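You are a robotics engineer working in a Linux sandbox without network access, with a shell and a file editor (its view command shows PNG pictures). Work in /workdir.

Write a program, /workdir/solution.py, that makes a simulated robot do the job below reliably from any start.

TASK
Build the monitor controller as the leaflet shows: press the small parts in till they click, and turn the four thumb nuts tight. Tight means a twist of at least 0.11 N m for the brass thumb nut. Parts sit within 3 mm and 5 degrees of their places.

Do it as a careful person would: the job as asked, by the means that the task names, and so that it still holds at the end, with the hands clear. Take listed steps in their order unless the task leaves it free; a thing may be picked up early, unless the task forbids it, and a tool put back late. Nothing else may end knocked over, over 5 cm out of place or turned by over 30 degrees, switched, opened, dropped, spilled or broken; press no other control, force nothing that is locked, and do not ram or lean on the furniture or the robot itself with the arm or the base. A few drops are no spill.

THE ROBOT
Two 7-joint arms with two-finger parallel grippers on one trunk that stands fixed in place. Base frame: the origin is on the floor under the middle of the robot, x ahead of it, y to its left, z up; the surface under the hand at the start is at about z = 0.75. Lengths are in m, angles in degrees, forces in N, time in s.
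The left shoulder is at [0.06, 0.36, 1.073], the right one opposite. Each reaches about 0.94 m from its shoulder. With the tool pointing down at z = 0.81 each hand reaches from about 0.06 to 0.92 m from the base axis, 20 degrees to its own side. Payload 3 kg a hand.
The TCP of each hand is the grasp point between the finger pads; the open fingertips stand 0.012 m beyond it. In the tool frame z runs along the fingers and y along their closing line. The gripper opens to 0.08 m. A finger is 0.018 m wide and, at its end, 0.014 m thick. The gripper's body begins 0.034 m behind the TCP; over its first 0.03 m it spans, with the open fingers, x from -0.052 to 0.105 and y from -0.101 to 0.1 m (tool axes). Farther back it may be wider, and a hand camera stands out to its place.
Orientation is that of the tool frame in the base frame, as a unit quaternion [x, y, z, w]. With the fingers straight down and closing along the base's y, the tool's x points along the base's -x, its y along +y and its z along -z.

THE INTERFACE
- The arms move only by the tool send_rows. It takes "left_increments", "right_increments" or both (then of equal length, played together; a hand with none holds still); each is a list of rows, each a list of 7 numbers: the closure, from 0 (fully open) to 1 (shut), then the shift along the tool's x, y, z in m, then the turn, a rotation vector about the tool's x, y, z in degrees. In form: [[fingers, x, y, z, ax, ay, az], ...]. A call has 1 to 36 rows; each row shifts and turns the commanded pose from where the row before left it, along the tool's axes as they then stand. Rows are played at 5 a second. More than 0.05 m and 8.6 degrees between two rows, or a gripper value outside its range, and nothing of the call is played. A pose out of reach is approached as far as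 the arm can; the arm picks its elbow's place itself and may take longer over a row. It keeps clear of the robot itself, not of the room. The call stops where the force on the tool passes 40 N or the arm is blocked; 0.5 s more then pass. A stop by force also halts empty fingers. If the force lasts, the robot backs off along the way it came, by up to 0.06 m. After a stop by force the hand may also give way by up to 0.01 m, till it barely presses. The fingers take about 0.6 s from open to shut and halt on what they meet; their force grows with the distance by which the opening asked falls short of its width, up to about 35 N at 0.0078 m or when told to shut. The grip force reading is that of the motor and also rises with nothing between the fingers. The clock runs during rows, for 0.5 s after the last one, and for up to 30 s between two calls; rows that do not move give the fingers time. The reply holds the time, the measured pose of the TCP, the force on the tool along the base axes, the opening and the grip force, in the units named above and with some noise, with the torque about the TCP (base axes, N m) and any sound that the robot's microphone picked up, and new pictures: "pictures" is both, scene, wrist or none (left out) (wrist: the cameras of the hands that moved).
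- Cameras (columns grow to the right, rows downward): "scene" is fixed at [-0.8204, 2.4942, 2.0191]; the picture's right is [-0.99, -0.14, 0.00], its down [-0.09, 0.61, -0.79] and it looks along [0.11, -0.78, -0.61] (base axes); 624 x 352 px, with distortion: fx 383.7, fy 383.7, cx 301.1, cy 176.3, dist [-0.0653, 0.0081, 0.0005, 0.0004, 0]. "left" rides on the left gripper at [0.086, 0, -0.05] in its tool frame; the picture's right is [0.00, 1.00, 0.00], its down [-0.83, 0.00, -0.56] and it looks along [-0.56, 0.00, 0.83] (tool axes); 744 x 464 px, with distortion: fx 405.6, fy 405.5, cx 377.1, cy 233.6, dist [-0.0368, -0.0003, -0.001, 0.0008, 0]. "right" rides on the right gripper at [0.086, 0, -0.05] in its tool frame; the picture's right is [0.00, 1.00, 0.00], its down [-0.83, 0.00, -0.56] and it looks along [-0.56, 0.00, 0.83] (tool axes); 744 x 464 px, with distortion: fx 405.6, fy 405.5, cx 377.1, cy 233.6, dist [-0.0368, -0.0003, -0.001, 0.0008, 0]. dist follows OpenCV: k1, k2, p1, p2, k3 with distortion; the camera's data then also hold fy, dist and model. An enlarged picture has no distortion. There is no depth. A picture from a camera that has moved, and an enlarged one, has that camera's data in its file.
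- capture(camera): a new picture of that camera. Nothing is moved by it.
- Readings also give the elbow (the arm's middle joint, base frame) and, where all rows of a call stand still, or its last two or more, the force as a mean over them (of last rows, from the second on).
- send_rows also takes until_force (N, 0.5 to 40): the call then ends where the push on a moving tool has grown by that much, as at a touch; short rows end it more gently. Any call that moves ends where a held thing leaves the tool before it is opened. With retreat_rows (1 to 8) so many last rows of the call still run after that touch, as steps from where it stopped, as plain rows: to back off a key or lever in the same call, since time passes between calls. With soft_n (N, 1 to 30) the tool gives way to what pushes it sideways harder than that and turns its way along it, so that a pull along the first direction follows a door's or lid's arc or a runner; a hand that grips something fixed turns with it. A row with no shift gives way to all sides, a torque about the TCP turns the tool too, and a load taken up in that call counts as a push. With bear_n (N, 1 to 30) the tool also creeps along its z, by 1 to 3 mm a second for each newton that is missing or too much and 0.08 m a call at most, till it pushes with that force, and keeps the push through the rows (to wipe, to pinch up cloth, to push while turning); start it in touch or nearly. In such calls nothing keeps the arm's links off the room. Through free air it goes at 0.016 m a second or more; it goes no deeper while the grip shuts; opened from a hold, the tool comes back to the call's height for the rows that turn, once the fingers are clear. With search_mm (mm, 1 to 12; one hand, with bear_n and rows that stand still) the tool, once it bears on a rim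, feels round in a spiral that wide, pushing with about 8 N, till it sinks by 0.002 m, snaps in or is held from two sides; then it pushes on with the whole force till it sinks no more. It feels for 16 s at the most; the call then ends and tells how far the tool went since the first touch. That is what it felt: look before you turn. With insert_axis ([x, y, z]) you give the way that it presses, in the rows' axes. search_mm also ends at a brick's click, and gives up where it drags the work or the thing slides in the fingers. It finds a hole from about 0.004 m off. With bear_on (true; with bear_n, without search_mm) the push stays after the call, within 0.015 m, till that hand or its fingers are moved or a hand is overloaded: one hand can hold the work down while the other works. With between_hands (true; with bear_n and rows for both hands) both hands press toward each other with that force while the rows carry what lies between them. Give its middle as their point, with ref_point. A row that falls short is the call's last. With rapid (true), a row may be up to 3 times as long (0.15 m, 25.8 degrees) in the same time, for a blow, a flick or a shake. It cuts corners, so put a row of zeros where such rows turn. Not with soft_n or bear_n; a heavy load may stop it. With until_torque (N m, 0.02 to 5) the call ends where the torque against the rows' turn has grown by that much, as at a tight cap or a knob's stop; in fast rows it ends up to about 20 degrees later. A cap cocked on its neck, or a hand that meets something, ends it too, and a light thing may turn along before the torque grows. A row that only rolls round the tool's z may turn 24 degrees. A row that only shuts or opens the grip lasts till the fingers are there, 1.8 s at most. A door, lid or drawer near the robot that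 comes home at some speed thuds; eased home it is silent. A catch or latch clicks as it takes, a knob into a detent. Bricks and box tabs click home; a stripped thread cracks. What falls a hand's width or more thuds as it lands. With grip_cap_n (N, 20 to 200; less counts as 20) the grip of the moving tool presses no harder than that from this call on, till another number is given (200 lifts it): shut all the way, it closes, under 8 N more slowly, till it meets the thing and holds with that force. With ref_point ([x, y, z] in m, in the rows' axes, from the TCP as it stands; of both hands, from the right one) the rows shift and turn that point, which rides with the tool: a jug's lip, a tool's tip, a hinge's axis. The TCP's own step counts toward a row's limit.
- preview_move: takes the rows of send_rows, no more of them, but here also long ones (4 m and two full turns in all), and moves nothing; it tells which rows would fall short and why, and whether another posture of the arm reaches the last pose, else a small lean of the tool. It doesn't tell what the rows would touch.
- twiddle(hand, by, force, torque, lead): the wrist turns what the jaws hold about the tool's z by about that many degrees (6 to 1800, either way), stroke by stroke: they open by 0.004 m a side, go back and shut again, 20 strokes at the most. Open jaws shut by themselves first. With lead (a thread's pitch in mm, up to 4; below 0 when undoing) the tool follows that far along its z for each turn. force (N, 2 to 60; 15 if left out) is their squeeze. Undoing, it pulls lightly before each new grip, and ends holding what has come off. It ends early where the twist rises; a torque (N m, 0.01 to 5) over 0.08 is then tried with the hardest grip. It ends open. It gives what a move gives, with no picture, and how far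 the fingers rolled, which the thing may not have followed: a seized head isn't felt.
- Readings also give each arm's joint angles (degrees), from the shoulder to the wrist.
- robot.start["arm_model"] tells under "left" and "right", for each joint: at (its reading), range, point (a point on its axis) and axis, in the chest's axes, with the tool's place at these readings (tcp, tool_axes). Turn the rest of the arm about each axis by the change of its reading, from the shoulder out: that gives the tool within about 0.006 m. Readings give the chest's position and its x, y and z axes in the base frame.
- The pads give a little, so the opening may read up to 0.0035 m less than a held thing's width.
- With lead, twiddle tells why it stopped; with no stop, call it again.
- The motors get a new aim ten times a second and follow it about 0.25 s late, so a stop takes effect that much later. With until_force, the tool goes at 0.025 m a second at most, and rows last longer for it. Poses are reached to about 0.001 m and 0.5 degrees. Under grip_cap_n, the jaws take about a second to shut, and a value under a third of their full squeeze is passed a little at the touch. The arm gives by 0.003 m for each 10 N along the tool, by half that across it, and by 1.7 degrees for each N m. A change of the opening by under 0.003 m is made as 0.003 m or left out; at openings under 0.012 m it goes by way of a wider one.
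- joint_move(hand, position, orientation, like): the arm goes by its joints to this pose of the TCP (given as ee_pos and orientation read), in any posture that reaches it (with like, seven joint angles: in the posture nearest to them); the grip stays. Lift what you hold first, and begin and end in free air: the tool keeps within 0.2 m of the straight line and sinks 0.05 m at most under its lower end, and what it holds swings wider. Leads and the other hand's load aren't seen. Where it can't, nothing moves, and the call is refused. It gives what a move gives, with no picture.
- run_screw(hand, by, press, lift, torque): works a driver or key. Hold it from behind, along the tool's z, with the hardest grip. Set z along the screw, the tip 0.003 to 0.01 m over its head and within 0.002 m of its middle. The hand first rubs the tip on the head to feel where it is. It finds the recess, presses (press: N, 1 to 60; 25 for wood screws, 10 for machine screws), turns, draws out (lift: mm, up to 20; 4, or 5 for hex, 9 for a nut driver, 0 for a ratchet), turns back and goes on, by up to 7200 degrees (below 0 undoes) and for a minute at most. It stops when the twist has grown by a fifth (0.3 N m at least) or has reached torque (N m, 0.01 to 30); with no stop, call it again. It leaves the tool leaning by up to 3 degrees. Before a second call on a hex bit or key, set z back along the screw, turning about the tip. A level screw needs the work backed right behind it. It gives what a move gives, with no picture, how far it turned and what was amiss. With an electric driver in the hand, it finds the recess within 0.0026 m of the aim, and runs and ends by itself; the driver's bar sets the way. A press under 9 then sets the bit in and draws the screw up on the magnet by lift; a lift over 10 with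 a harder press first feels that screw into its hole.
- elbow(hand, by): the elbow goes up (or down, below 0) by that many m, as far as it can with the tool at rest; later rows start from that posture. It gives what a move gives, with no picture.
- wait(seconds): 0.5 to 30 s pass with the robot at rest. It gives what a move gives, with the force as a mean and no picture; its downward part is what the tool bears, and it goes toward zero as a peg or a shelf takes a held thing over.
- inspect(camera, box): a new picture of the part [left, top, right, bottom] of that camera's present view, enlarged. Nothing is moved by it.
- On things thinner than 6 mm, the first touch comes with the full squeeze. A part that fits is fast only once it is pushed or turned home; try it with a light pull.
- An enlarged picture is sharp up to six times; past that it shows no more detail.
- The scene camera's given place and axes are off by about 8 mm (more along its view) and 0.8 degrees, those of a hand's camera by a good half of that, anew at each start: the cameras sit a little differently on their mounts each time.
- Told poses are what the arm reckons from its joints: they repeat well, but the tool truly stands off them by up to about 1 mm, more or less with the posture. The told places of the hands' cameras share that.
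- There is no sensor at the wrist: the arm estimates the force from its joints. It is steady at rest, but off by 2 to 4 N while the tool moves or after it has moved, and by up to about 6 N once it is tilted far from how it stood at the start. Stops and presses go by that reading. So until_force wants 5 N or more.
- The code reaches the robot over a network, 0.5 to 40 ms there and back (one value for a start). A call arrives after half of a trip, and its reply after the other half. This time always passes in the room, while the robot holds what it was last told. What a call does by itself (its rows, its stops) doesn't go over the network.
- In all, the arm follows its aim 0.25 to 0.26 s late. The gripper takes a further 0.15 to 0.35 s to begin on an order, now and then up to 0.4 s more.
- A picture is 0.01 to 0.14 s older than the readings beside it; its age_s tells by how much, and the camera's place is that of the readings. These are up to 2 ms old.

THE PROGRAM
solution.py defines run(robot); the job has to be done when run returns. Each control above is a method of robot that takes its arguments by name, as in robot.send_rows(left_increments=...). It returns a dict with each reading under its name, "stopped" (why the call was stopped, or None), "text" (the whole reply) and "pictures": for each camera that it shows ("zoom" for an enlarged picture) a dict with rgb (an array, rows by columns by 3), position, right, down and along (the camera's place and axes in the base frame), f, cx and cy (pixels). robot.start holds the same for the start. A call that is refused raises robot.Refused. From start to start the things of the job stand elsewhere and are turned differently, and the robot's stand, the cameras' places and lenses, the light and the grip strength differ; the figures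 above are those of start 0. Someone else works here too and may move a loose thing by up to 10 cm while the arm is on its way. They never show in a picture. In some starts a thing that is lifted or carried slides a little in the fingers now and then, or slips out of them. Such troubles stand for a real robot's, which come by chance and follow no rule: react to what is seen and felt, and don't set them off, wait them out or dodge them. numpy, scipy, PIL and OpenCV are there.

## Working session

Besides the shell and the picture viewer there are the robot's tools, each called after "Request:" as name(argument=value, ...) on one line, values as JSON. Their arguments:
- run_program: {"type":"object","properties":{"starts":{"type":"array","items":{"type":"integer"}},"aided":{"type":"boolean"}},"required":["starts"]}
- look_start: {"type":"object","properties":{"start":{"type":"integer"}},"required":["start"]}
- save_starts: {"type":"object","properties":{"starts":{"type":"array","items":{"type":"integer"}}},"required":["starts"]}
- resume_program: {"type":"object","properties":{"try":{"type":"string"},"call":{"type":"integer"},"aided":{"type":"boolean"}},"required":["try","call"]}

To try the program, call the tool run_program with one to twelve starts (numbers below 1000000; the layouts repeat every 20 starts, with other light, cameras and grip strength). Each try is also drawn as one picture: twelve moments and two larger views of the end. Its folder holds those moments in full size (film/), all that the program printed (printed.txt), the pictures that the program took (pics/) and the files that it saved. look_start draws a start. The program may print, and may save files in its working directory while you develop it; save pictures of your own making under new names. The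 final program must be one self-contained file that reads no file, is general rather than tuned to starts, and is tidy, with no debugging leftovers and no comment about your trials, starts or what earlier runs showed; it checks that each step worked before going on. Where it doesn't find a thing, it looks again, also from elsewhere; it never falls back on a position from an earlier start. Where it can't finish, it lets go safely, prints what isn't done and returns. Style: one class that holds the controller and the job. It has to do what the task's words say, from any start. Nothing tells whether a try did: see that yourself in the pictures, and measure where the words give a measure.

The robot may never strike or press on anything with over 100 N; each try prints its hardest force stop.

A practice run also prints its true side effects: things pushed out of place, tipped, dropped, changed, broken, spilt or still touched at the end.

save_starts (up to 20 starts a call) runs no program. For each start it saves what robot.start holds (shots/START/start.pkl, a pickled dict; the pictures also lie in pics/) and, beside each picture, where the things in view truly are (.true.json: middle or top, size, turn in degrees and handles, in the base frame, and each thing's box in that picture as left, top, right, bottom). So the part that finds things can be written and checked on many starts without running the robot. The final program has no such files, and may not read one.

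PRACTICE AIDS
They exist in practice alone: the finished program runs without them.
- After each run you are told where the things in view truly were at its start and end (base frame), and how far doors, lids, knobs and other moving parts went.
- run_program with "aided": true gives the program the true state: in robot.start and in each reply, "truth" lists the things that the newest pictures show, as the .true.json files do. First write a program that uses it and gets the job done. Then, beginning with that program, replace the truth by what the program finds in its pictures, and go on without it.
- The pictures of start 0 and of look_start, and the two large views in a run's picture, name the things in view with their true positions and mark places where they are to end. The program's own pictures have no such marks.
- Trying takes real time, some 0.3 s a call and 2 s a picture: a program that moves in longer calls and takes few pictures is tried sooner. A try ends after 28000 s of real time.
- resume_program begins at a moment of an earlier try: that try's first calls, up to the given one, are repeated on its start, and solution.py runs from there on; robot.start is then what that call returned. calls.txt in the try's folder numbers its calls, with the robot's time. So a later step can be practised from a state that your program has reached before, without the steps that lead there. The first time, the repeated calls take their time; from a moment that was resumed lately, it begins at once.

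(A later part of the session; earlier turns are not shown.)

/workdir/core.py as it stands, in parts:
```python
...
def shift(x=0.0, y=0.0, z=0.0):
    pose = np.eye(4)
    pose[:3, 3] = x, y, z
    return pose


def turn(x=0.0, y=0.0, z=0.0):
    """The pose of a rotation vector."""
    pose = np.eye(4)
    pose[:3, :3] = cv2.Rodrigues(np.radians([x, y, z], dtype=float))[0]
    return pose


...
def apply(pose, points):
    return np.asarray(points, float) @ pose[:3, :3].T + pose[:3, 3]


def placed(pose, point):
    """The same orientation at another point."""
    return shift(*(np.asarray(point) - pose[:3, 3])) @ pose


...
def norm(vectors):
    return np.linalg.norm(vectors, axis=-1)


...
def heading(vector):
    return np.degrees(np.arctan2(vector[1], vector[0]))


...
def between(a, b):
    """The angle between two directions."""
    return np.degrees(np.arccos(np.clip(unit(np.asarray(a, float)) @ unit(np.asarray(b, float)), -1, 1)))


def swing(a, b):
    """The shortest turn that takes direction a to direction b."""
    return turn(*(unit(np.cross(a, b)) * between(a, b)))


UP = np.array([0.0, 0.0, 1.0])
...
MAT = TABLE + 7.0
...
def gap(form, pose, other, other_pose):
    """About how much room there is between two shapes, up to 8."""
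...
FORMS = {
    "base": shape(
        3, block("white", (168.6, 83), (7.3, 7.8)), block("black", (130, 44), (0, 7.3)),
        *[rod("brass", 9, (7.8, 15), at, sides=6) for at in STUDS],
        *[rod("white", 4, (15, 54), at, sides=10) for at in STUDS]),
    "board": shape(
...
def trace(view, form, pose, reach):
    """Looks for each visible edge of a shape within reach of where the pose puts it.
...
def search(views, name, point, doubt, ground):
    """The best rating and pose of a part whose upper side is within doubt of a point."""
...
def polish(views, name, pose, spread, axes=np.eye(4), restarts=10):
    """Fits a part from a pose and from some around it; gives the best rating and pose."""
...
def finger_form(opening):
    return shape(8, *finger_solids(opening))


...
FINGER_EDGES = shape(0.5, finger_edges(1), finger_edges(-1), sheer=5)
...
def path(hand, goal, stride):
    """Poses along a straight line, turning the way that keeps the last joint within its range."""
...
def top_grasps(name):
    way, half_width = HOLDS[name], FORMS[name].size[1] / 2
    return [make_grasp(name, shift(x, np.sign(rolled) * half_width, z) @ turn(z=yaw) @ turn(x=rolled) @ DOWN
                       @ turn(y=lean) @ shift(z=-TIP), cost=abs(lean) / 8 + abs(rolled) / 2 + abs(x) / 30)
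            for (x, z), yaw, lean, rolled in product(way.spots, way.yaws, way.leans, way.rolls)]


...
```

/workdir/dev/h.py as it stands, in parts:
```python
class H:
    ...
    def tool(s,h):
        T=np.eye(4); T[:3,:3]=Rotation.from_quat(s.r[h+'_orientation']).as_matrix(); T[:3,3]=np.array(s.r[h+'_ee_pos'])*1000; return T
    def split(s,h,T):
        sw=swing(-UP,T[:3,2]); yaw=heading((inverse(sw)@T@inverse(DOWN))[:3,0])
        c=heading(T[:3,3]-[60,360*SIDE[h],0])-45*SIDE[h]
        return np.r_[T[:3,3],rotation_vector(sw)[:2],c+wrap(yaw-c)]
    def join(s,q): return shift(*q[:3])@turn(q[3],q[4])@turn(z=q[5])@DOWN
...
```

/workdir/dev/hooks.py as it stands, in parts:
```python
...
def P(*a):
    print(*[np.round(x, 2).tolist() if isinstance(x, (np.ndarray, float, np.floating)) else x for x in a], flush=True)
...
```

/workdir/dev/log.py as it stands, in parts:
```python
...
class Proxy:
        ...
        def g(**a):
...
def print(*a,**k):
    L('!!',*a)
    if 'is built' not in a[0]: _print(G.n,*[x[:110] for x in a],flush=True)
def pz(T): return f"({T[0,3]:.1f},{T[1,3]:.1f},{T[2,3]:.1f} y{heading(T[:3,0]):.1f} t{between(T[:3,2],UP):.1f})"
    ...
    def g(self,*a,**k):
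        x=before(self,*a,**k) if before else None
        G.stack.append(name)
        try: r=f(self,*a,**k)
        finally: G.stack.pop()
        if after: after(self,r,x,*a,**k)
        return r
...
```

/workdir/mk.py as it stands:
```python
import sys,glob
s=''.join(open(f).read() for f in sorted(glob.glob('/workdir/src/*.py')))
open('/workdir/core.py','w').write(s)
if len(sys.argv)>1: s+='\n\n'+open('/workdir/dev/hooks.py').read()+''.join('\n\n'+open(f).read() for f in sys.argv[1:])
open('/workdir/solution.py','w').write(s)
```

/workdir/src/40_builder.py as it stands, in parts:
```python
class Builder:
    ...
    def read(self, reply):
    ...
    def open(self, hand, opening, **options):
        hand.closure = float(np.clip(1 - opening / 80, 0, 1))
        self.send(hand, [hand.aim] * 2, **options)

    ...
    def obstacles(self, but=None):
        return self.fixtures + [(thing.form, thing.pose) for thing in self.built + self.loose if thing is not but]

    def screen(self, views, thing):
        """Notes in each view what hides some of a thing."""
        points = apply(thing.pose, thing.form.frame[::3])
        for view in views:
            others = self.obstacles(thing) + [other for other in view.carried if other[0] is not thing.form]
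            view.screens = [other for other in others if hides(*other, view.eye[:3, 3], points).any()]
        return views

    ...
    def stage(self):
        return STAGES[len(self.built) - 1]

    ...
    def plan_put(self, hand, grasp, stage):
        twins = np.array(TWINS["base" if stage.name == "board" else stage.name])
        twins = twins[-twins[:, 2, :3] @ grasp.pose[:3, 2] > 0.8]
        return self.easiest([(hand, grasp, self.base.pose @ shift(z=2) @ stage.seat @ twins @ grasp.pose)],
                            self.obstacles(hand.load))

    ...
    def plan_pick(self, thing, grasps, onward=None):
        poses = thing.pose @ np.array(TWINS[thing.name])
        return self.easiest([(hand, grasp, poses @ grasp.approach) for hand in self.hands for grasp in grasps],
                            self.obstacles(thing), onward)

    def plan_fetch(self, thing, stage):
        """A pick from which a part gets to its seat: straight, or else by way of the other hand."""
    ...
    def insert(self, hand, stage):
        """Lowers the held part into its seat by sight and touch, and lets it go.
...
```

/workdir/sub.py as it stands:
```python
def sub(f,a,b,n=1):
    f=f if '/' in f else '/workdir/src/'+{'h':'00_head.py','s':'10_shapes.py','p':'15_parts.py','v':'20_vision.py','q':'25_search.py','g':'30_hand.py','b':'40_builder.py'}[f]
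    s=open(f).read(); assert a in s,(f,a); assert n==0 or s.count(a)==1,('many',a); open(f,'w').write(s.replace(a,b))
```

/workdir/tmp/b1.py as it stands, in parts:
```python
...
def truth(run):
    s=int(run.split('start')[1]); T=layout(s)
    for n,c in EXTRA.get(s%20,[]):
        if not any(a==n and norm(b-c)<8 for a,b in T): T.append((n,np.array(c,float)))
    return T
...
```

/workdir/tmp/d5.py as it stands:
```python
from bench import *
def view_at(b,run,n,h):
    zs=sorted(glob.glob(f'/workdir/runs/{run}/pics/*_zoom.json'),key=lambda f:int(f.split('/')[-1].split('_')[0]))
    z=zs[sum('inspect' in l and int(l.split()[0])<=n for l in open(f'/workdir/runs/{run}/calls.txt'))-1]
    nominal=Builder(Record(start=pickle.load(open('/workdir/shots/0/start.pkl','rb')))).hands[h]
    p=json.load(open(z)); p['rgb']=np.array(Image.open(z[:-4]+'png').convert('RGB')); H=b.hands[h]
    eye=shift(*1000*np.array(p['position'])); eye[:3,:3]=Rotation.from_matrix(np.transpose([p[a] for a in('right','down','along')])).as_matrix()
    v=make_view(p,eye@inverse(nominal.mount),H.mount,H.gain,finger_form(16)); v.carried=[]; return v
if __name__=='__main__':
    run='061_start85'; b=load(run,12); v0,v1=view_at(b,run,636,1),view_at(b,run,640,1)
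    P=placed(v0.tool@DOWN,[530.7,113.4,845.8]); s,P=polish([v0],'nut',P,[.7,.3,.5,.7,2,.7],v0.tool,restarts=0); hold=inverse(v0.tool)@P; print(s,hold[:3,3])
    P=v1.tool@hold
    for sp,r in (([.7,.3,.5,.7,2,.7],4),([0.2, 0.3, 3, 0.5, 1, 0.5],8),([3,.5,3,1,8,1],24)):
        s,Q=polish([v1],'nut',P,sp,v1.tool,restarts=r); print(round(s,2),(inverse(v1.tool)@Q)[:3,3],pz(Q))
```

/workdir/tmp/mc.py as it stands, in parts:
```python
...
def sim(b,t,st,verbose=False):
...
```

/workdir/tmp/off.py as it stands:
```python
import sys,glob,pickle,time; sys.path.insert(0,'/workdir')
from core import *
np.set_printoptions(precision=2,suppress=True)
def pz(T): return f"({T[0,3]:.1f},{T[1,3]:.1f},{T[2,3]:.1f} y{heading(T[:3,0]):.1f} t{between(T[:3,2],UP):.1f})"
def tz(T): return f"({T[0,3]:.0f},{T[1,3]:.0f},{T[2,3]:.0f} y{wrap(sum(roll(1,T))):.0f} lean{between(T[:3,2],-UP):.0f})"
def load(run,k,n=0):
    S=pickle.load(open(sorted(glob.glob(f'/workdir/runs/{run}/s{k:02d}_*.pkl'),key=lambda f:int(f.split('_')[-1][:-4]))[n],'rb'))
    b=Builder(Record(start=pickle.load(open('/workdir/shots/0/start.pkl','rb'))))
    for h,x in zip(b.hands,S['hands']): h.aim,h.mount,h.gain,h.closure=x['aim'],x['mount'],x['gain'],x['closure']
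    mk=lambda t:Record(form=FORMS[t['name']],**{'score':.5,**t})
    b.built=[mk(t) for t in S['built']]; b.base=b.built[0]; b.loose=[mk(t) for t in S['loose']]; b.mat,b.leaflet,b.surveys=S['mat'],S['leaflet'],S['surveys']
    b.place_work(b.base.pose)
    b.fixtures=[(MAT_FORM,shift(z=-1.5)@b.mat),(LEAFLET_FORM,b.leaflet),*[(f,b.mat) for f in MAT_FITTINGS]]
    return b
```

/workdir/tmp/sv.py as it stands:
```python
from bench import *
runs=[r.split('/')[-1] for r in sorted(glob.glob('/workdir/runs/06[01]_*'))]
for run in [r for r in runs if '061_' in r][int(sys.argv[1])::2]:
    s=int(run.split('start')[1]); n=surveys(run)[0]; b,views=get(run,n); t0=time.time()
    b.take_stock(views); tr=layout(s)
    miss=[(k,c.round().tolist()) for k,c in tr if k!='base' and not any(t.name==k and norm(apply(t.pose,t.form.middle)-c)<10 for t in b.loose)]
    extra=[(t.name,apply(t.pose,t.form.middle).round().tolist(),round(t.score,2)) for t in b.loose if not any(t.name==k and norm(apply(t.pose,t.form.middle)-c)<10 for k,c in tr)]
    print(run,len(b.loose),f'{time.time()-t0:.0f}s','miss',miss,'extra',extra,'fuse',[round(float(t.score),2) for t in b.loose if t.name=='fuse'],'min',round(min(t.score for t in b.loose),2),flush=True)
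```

```bash
cd /workdir; cat > tmp/e4.py <<'E'
import sys; sys.path.insert(0,'/workdir')
from sub import sub
sub('b','(askew[0] - 0.03, askew[1])','(askew[0] - 0.08, askew[1])')
sub('b','''        score, pose = polish(views, load.name, load.pose, [1.5, 1.5, 1.5, 1.5, 1.5, 1.5], restarts=4)
''','''        near, far = (polish(views, load.name, load.pose, [spread] * 6, restarts=8) for spread in (1.5, 4))
        score, pose = far if far[0] > near[0] + 0.05 else near
''')
E
python3 tmp/e4.py; python3 mk.py; cd tmp; cat > t3.py <<'E'
from d5 import *
run='061_start96'; b=load(run,15); vs=[view_at(b,run,n,0) for n in (901,903)]
for v in vs: v.hand=(finger_form(24),v.tool)
for sgn in (0,):
    # prior as logged: (567.1,0.3,886.0) x heading 112.6, tilt 47.4 toward the taker
    up=-vs[1].tool[:3,2]; P=placed(swing(UP,up),[567.1,0.3,886.0])
    for sp in (1.5,4):
        t0=time.time(); s,Q=polish(vs,'nut',P,[sp]*6,restarts=8); print(sp,round(s,2),pz(Q),apply(Q,FORMS['nut'].middle)-apply(P,FORMS['nut'].middle),time.time()-t0)
E
python3 t3.py
```

```text
1.5 0.52 (566.4,1.1,886.7 y-9.2 t47.7) [-0.67  0.81  0.7 ] 0.2161850929260254
4 0.6 (567.3,6.6,887.9 y-7.7 t50.3) [-0.11  6.72  1.65] 0.2278153896331787
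```

```bash
cd /workdir/tmp; cat > rp.py <<'E'
from mc import *
runs=[r.split('/')[-1] for r in sorted(glob.glob('/workdir/runs/06[012]_*')) if '76' not in r]
seen=set()
for run in runs:
    s=int(run.split('start')[1])%20
    if s in seen: continue
    seen.add(s); out=[]
    for k in (2,3,4,5,6,7,11,12):
        try: b=load(run,k)
        except IndexError: continue
        st=b.stage()
        for t in [t for t in b.loose if t.name==st.name]:
            if b.plan_fetch(t,st).cost<np.inf: continue
            b.loose=[x for x in b.loose if x is not t]
            ok,steps=sim(b,t,st); out.append(('' if ok else 'FAIL ')+t.name+':'+'+'.join(' '.join(x.split()[:4:3]) for x in steps))
    print(s,out,flush=True)
E
(python3 rp.py > rp.txt 2>&1 &) ; timeout 570 python3 sv.py 0; cat rp.txt
```

```text
061_start80 15 48s miss [] extra [('spacer', [501.0, 258.0, 771.0], np.float64(0.82)), ('spacer', [432.0, -73.0, 771.0], np.float64(0.75)), ('nut', [472.0, 31.0, 763.0], np.float64(0.69)), ('spacer', [495.0, 320.0, 764.0], np.float64(0.67)), ('fuse', [424.0, 79.0, 760.0], np.float64(0.65)), ('heat sink', [366.0, 54.0, 758.0], np.float64(0.63)), ('nut', [421.0, -182.0, 763.0], np.float64(0.62)), ('blue module', [492.0, -194.0, 759.0], np.float64(0.61))] fuse [0.65] min 0.42
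061_start86 15 62s miss [] extra [('heat sink', [453.0, -18.0, 765.0], np.float64(0.63))] fuse [0.59] min 0.45
061_start89 15 92s miss [] extra [] fuse [0.51] min 0.43
061_start93 15 59s miss [] extra [] fuse [0.6] min 0.43
061_start95 15 85s miss [('spacer', [690.0, 483.0, 764.0])] extra [('fuse', [495.0, -87.0, 760.0], np.float64(0.63)), ('spacer', [461.0, -28.0, 756.0], np.float64(0.55))] fuse [0.63] min 0.41
1 ['red module:any3 tch18+low6']
2 ['nut:any1 tch36+top3']
3 ['fuse:any5 tch11+top5', 'nut:any1 tch36+top3']
4 ['heat sink:any5 tch59+low5', 'red module:any1 tch45+low6', 'jumper:any1 tch50+low7', 'nut:any2 tch34+top3']
8 ['red module:any2 tch30+low7']
10 ['blue module:any3 tch36+low6', 'fuse:any4 tch29+low10', 'spacer:any3 tch57+low6', 'nut:any1 tch36+top3', 'nut:any3 tch31+top4', 'nut:any1 tch36+top3']
12 ['blue module:any1 tch36+low6', 'red module:any1 tch45+low6', 'fuse:any6 tch18+low10', 'jumper:any1 tch50+low7', 'nut:any2 tch34+top3']
17 ['heat sink:any1 tch117+low5', 'red module:any8 tch15+top2', 'jumper:any2 tch24+low7', 'nut:any2 tch34+top3']
18 ['fuse:any2 tch21+low9']
0 ['red module:any1 tch45+low8']
5 ['red module:any1 tch45+low6']
```

```bash
cd /workdir; cat tmp/rp.txt | tail -10; grep -m1 " stock " runs/061_start95/log.txt | tr ' ' '\n' | grep spacer | tr '\n' ' '; grep "study spacer" runs/061_start95/log.txt | cut -c1-150; ps aux | grep "python3 rp" | head -2
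```

```text
5 ['red module:any1 tch45+low6']
6 ['jumper:any1 tch24+low7', 'cover:rough3 tch11+top2', 'nut:any1 tch36+top3', 'nut:any1 tch36+top3']
7 ['red module:any1 tch45+low6', 'jumper:any2 tch36+low7']
9 ['red module:any1 tch45+low7', 'fuse:any5 tch14+low10']
11 ['fuse:any2 tch29+low10']
13 ['blue module:any1 tch36+low7', 'jumper:any1 tch31+low7']
14 ['blue module:any1 tch45+low7', 'jumper:any1 tch50+low7']
15 ['blue module:any1 tch30+low7', 'red module:any1 tch45+low6']
16 ['nut:any9 tch30+top3']
19 []
spacer[493,98,771]0.77 spacer[748,190,771]0.70 spacer[656,413,764]0.65 spacer[691,483,764]0.55  481 study spacer 0.76 (493.6,98.1,756.9 y4.2 t0.2) moved [-0.0, 0.0, 0.0] [-0.0, -0.1, 0.1] truth[-0.5, -0.1, 0.1] y-159.0 t0
 514 study spacer 0.74 (748.3,190.4,757.7 y1.6 t0.2) moved [0.0, 0.0, -0.0] [0.1, -0.0, 0.3] truth[-0.2, -0.4, -0.7] y-90.0 t0
 549 study spacer 0.58 (655.7,412.4,749.9 y7.8 t0.5) moved [0.0, 0.0, 0.1] [-0.0, -0.3, 0.0] truth[-0.6, -0.4, 0.1] y-156.0 t0
 587 study spacer 0.59 (690.1,482.7,750.2 y-3.1 t0.3) moved [-0.1, 0.0, 0.2] [-0.0, -0.2, -0.0] truth[0.0, 0.3, -0.2] y-133.0 t0
agent    16244  0.0  0.0   4320  2656 ?        S    17:17   0:00 grep python3 rp
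```

```bash
cd /workdir; grep -E "cover" runs/061_start86/log.txt | cut -c1-170 | grep -v stock; cd tmp; cat > t4.py <<'E'
from off import *
b=load('061_start86',11); t=[t for t in b.loose if t.name=='cover'][0]; st=b.stage(); print(pz(t.pose),pz(b.base.pose),pz(b.leaflet))
p=b.plan_pick(t,top_grasps('cover')); print(p.cost, p.cost<np.inf and (p.hand.side,tz(p.tool),p.grasp.pose[:3,3]))
for h in b.hands:
    print(h.side,[round(b.plan_put(h,g,st).cost,1) for g in top_grasps('cover') if abs(g.pose[1,3])<.5 and abs(g.pose[1,2])<.01])
print([(x.name,pz(x.pose)) for x in b.loose])
E
python3 t4.py
```

```text
 524 ===== cover 11 sim 704.7 real 945
 531 study cover 0.42 (617.1,309.7,759.5 y90.2 t12.4) moved [-0.0, -0.1, 0.0] [0.0, 0.0, 0.0] truth[-0.7, 0.3, 6.0] y-90.0 t0
 531 take cover left (617,310,769 y-90 lean0) cost 15.0 touch 36 room 1.4
 536 take cover 0.32 (616.2,309.3,763.5 y90.5 t12.4) moved [-0.9, -0.4, -0.0] [-0.0, 0.0, 0.3] truth[0.2, 0.7, 2.0] y-90.0 t0
 541 sight_load cover 0.31 (616.4,309.0,787.1 y-89.5 t12.2) moved [-0.5, 0.0, 0.0] [-0.0, -0.0, -0.0] truth[-0.0, 2.0, 1.5] y-89.0 t0
 541 sight_load cover 0.34 (616.1,308.2,785.2 y-89.4 t12.0) moved [-1.3, -0.2, 1.9] [0.2, -1.1, -0.2] truth[0.2, 2.8, 3.3] y-89.0 t0
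 545 sight_load cover 0.32 (645.4,197.0,844.4 y-46.2 t0.3) moved [-0.2, -0.1, 0.0] [0.0, 0.1, 0.0] truth[-1.4, 3.0, 4.1] y-46.0 t12
 545 sight_load cover 0.34 (644.9,197.3,844.0 y-46.2 t2.1) moved [0.3, -0.2, 0.5] [0.1, 1.9, -0.3] truth[-0.9, 2.7, 4.5] y-46.0 t12
 549 sight_load cover 0.32 (578.4,132.9,821.4 y-46.6 t0.4) moved [0.0, -0.0, 0.0] [0.0, 0.0, 0.0] truth[-1.4, 3.1, 3.1] y-47.0 t12
 549 sight_load cover 0.33 (577.8,133.5,821.1 y-46.6 t1.6) moved [0.8, -0.1, 0.4] [0.1, 1.2, -0.3] truth[-0.8, 2.6, 3.4] y-47.0 t12
 559 confirm cover 0.47 (577.7,132.3,801.0 y-46.5 t0.1) moved [-0.0, 0.0, -0.6] [-0.0, 0.1, 0.0] truth[-0.7, 0.7, 0.5] y-46.0 t0
(617.4,312.0,759.4 y89.1 t12.8) (577.6,132.1,757.0 y-46.0 t0.0) (788.7,96.5,750.2 y-2.3 t27.2)
inf False
left [np.float64(1.0), np.float64(1.0), np.float64(1.3), np.float64(1.3), np.float64(1.3), np.float64(1.3), np.float64(1.6), np.float64(1.6), np.float64(1.6), np.float64(1.6), np.float64(2.0), np.float64(2.0), np.float64(2.0), np.float64(2.0), np.float64(2.4), np.float64(2.4), np.float64(2.4), np.float64(2.4)]
right [np.float64(2.1), np.float64(2.1), np.float64(2.3), np.float64(2.3), np.float64(2.5), np.float64(2.5), np.float64(2.5), np.float64(2.5), np.float64(3.0), np.float64(3.0), np.float64(2.8), np.float64(2.8), np.float64(4.1), np.float64(4.1), np.float64(3.0), np.float64(3.0), np.float64(4.3), np.float64(4.3)]
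[('cover', '(617.4,312.0,759.4 y89.1 t12.8)'), ('nut', '(712.2,-212.1,756.8 y6.2 t0.0)'), ('nut', '(738.4,-116.2,756.8 y-5.8 t0.0)'), ('nut', '(626.2,-86.2,756.8 y3.8 t0.1)'), ('nut', '(417.2,38.4,749.9 y4.3 t0.0)')]
```

```bash
cd /workdir; python3 -c "
import cv2,numpy as np,glob
a=cv2.imread('runs/061_start86/o0531_study_cover.jpg'); b=cv2.imread('runs/061_start86/o0536_take_cover.jpg'); c=cv2.imread('runs/061_start86/o0541_sight_load_cover.jpg')
cv2.imwrite('tmp/a.png',np.vstack([cv2.resize(a,(1488,464)),np.hstack([cv2.resize(b,(744,464)),cv2.resize(c,(744,464))])]))"; grep -h "study cover" runs/0[56]*/log.txt | python3 -c "
import sys,re,numpy as np
v=[(float(re.search(r'cover ([\d.]+)',l)[1]),re.search(r' t([\d.]+)\)',l)[1],eval(re.search(r'truth(\[.*?\])',l)[1]),l.split()[-1]) for l in sys.stdin if 'truth' in l]
print(len(v),[x for x in v if np.linalg.norm(x[2])>1.8], sorted(x[0] for x in v))"
```

```text
44 [(0.42, '1.3', [-1.3, -0.7, 1.2], 't0'), (0.42, '12.4', [-0.7, 0.3, 6.0], 't0'), (0.35, '19.7', [-239.0, 54.3, -9.2], 't0'), (0.46, '4.8', [-23.3, 107.3, -10.2], 't0'), (0.39, '3.4', [-19.4, 109.7, -12.5], 't0'), (0.22, '4.4', [51.4, 246.7, -6.7], 't0')] [0.22, 0.35, 0.35, 0.35, 0.37, 0.38, 0.38, 0.39, 0.39, 0.4, 0.4, 0.4, 0.41, 0.41, 0.41, 0.41, 0.41, 0.41, 0.41, 0.42, 0.42, 0.42, 0.42, 0.42, 0.42, 0.42, 0.42, 0.42, 0.42, 0.43, 0.43, 0.43, 0.44, 0.44, 0.44, 0.44, 0.44, 0.44, 0.45, 0.45, 0.45, 0.45, 0.46, 0.46]
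```

View /workdir/tmp/a.png

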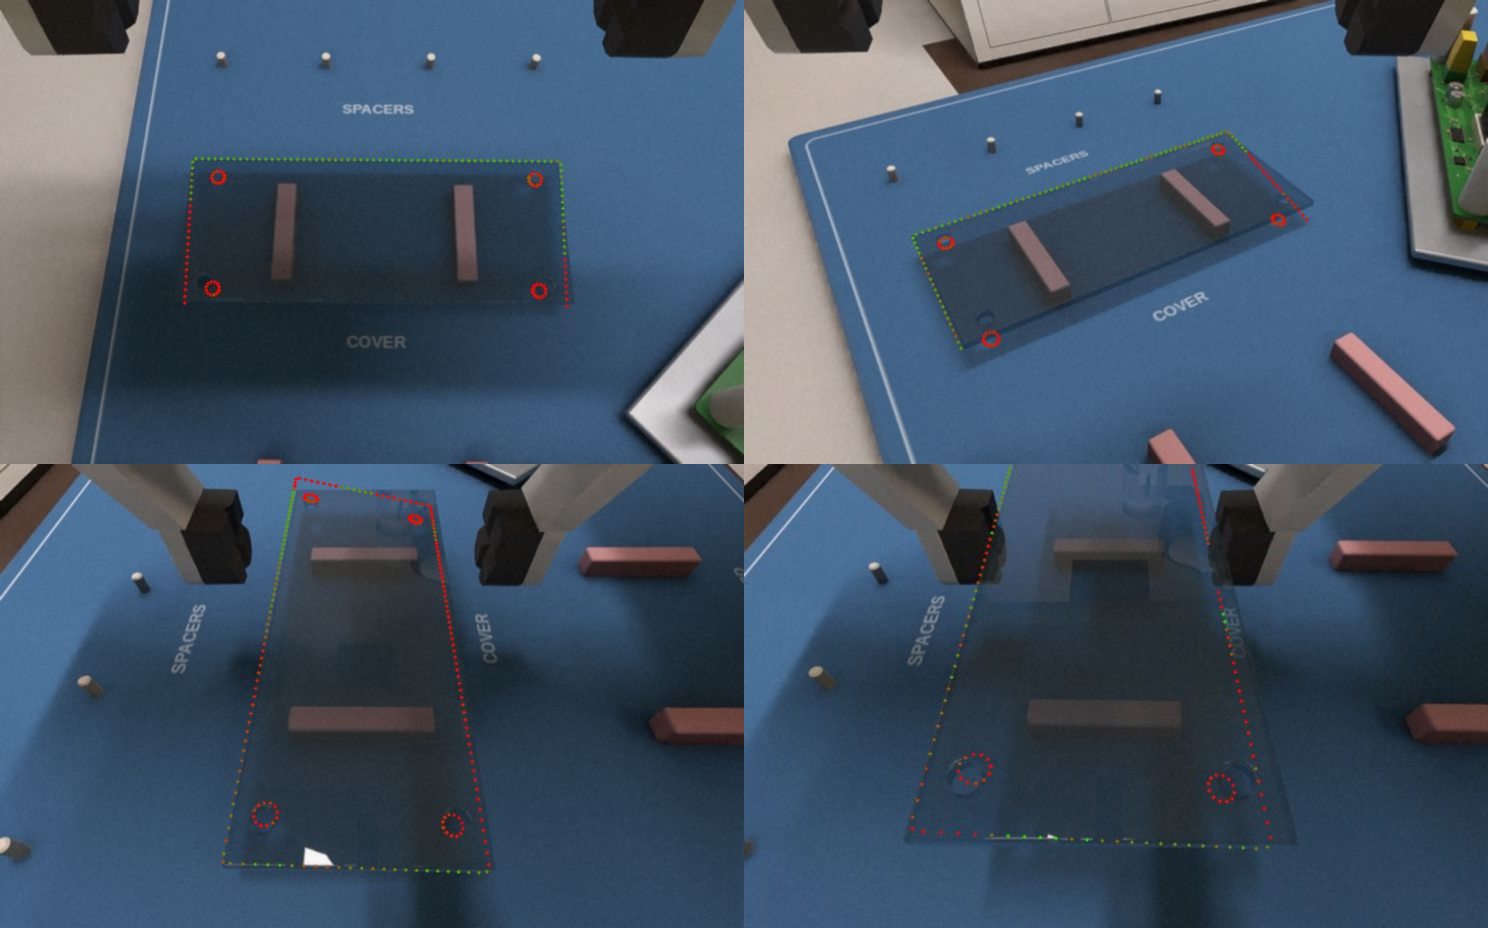

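```bash
cd /workdir/tmp; cat > cv.py <<'E'
from d5 import *
import re
def study_views(run,n,b):
    calls=[int(l.split()[0]) for l in open(f'/workdir/runs/{run}/calls.txt') if 'inspect' in l and int(l.split()[0])<=n][-2:]
    out=[]
    for c in calls:
        vs=[view_at(b,run,c,h) for h in (0,1)]
        # which hand: the one whose parking is not needed; decide by the json's name
        zs=sorted(glob.glob(f'/workdir/runs/{run}/pics/*_zoom.json'),key=lambda f:int(f.split('/')[-1].split('_')[0]))
        out.append(vs)
    return out
def cases(name,pat):
    for f in sorted(glob.glob(f'/workdir/runs/{pat}_*/log.txt')):
        run=f.split('/')[-2]; L=open(f).read().split('\n'); cnt=-1
        for l in L:
            if f'===== {name}' in l: cnt+=1; k=int(l.split(name)[1].split()[0]); first=True
            m=re.match(rf' *(\d+) study {name} ([\d.]+) \((.*?),(.*?),(.*?) y(.*?) t(.*?)\).*truth(\[.*?\]) y(.*) t(.*)',l)
            if m and first:
                first=False; yield run,k,cnt,int(m[1]),m
def get_views(run,n,b,t):
    pairs=study_views(run,n,b); out=[]
    for vs in pairs:
        for v in vs: v.hand=(finger_form(80),v.tool)
        def fe(v):
            f=trace(Record(**{**vars(v),'hand':(FINGER_EDGES,v.tool)}),FINGER_EDGES,v.tool,1.5); return (f[:,7]/(1+(f[:,6]/.4)**2)).sum()
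        s=[fe(v) for v in vs]
        out.append(vs[int(np.argmax(s))] if max(s)>3 else vs[0 if vs[0].tool[1,3]>0 else 1])
    return b.screen(out,t)
if __name__=='__main__':
  for i,(run,k,cnt,n,m) in enumerate(cases('cover','06[012]')):
    if i%2!=int(sys.argv[1]): continue
    b=load(run,k,cnt); t=[t for t in b.loose if t.name=='cover']
    if not t: continue
    t=t[0]; views=get_views(run,n,b,t); name='cover'
    err=np.array(eval(m[8]))
    if norm(err)>20: continue
    true=np.array([float(m[j]) for j in (3,4,5)])+[0,0,1.5]+err
    found=[polish(views,name,t.pose,[3,3,2,5,5,8],restarts=0)]
    for h in (0,8):
        found.append(polish(views,name,shift(*t.pose[:2,3],MAT+h)@turn(z=heading(t.pose[:3,0])),[3,3,.5,.5,.5,4],restarts=4))
    print(run[-8:],m[2],'t',m[10],' | '.join(f"{s:.2f} e{norm(apply(P,t.form.middle)-true):.1f} t{between(P[:3,2],UP):.0f} g{min(gap(t.form,P,*o) for o in b.obstacles(t)):.1f}" for s,P in found),flush=True)
E
python3 cv.py 0 > c0.txt & python3 cv.py 1 > c1.txt; wait; cat c0.txt c1.txt
```

```text
_start61 0.41 t 0 0.41 e0.4 t1 g-0.3 | 0.29 e8.7 t0 g-1.3 | 0.40 e0.5 t0 g-0.1
_start63 0.41 t 0 0.39 e2.1 t1 g-1.1 | 0.30 e9.0 t0 g-1.3 | 0.38 e2.1 t0 g-0.1
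_start68 0.44 t 0 0.42 e0.6 t1 g-0.4 | 0.30 e8.8 t0 g-1.3 | 0.41 e0.6 t0 g-0.1
_start72 0.42 t 0 0.43 e1.8 t1 g-1.0 | 0.29 e8.9 t0 g-1.4 | 0.42 e1.4 t0 g-0.3
_start77 0.35 t 0 0.36 e1.6 t2 g-0.1 | 0.28 e9.2 t0 g-1.3 | 0.34 e1.7 t0 g-0.0
_start80 0.44 t 0 0.40 e0.9 t1 g-0.2 | 0.29 e8.9 t0 g-1.3 | 0.40 e0.9 t0 g-0.0
_start86 0.42 t 0 0.41 e6.1 t10 g-1.3 | 0.30 e8.9 t0 g-1.4 | 0.45 e0.7 t0 g-0.2
_start89 0.46 t 0 0.35 e1.4 t1 g-0.9 | 0.34 e8.9 t0 g-1.4 | 0.34 e0.6 t0 g-0.2
_start93 0.42 t 0 0.44 e1.9 t0 g-0.7 | 0.29 e8.7 t0 g-1.4 | 0.43 e1.6 t0 g-0.2
_start93 0.45 t 11 0.41 e2.0 t10 g-0.1 | 0.32 e5.9 t0 g-2.9 | 0.31 e3.1 t0 g-2.7
_start95 0.41 t 0 0.42 e2.3 t1 g-0.7 | 0.30 e8.6 t0 g-1.4 | 0.41 e2.2 t0 g-0.2
start101 0.42 t 0 0.30 e1.4 t5 g-1.5 | 0.27 e9.6 t0 g-1.3 | 0.26 e0.8 t0 g-0.1
start107 0.41 t 0 0.42 e1.9 t1 g-1.5 | 0.27 e8.6 t0 g-1.4 | 0.40 e1.5 t0 g-0.3
start110 0.43 t 8 0.43 e1.7 t8 g-0.1 | 0.36 e4.6 t0 g1.6 | 0.34 e3.7 t0 g0.1
start114 0.35 t 0 0.34 e2.2 t1 g-1.5 | 0.31 e9.7 t0 g-1.3 | 0.34 e1.1 t0 g-0.1
start117 0.4 t 0 0.39 e2.2 t1 g-1.1 | 0.31 e9.3 t0 g-1.3 | 0.39 e1.9 t0 g-0.1
_start62 0.41 t 0 0.38 e1.6 t1 g-0.8 | 0.31 e8.8 t0 g-1.3 | 0.37 e1.5 t0 g-0.3
_start64 0.41 t 0 0.40 e1.6 t1 g-0.6 | 0.33 e9.2 t0 g-1.3 | 0.40 e1.5 t0 g-0.2
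_start70 0.42 t 0 0.42 e0.8 t1 g-0.5 | 0.29 e8.7 t0 g-1.4 | 0.41 e0.7 t0 g-0.1
_start72 0.45 t 0 0.37 e2.0 t1 g-1.5 | 0.03 e44.5 t0 g-1.5 | 0.36 e36.5 t0 g-1.8
_start78 0.45 t 0 0.47 e1.8 t0 g-0.7 | 0.30 e8.5 t0 g-1.4 | 0.46 e1.4 t0 g-0.2
_start85 0.44 t 0 0.44 e1.5 t0 g-0.2 | 0.31 e8.5 t0 g-1.4 | 0.44 e1.5 t0 g-0.0
_start87 0.44 t 0 0.44 e2.6 t1 g-0.9 | 0.28 e8.5 t0 g-1.4 | 0.42 e2.3 t0 g-0.3
_start91 0.43 t 0 0.43 e1.6 t1 g-1.2 | 0.31 e9.0 t0 g-1.4 | 0.40 e1.1 t0 g-0.4
_start93 0.44 t 0 0.45 e2.1 t0 g-0.6 | 0.30 e8.6 t0 g-1.4 | 0.44 e1.8 t0 g-0.2
_start94 0.4 t 0 0.41 e2.0 t1 g-0.3 | 0.30 e8.6 t0 g-1.4 | 0.40 e2.0 t0 g-0.1
_start96 0.38 t 0 0.39 e1.3 t1 g-0.2 | 0.27 e8.7 t0 g-1.4 | 0.38 e1.4 t0 g-0.1
start101 0.42 t 0 0.29 e0.8 t5 g-1.4 | 0.23 e9.1 t0 g-1.3 | 0.25 e0.7 t0 g-0.1
start110 0.39 t 0 0.40 e2.0 t1 g-1.0 | 0.29 e8.9 t0 g-1.4 | 0.38 e1.8 t0 g-0.2
start110 0.4 t 0 0.41 e2.3 t1 g1.3 | 0.40 e2.3 t0 g1.5 | 0.27 e7.8 t0 g0.9
start112 0.44 t 0 0.45 e1.7 t1 g-0.9 | 0.31 e8.7 t0 g-1.3 | 0.43 e1.3 t0 g-0.4
start117 0.42 t 0 0.42 e1.9 t1 g-0.3 | 0.29 e8.6 t0 g-1.4 | 0.41 e2.0 t0 g-0.1
```

```bash
cd /workdir; cat > tmp/e5.py <<'E'
import sys; sys.path.insert(0,'/workdir')
from sub import sub
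sub('b','''        """Measures the pose of a loose part from close by. Tells which hand looked."""
''','''        """Measures the pose of a loose part from close by. Tells which hand looked.

        The clear cover is easily mixed up with its shadow, so it is also tried level, on the mat and on the bars.
        """
''')
sub('b','''            found.append(search(views, name, np.r_[middle[:2], top - 2], 4, ground))
''','''            found.append(search(views, name, np.r_[middle[:2], top - 2], 4, ground))
        for height in (0, 8) if name == "cover" else ():
            level = shift(*middle[:2], ground + height) @ turn(z=heading(thing.pose[:3, 0]))
            score, pose = polish(views, name, level, [3, 3, 0.5, 0.5, 0.5, 4], restarts=4)
            found.append((score + 0.03, pose))
''')
E
python3 tmp/e5.py; python3 mk.py dev/log.py; awk 'length>120' core.py
```

```text
(no output)
```

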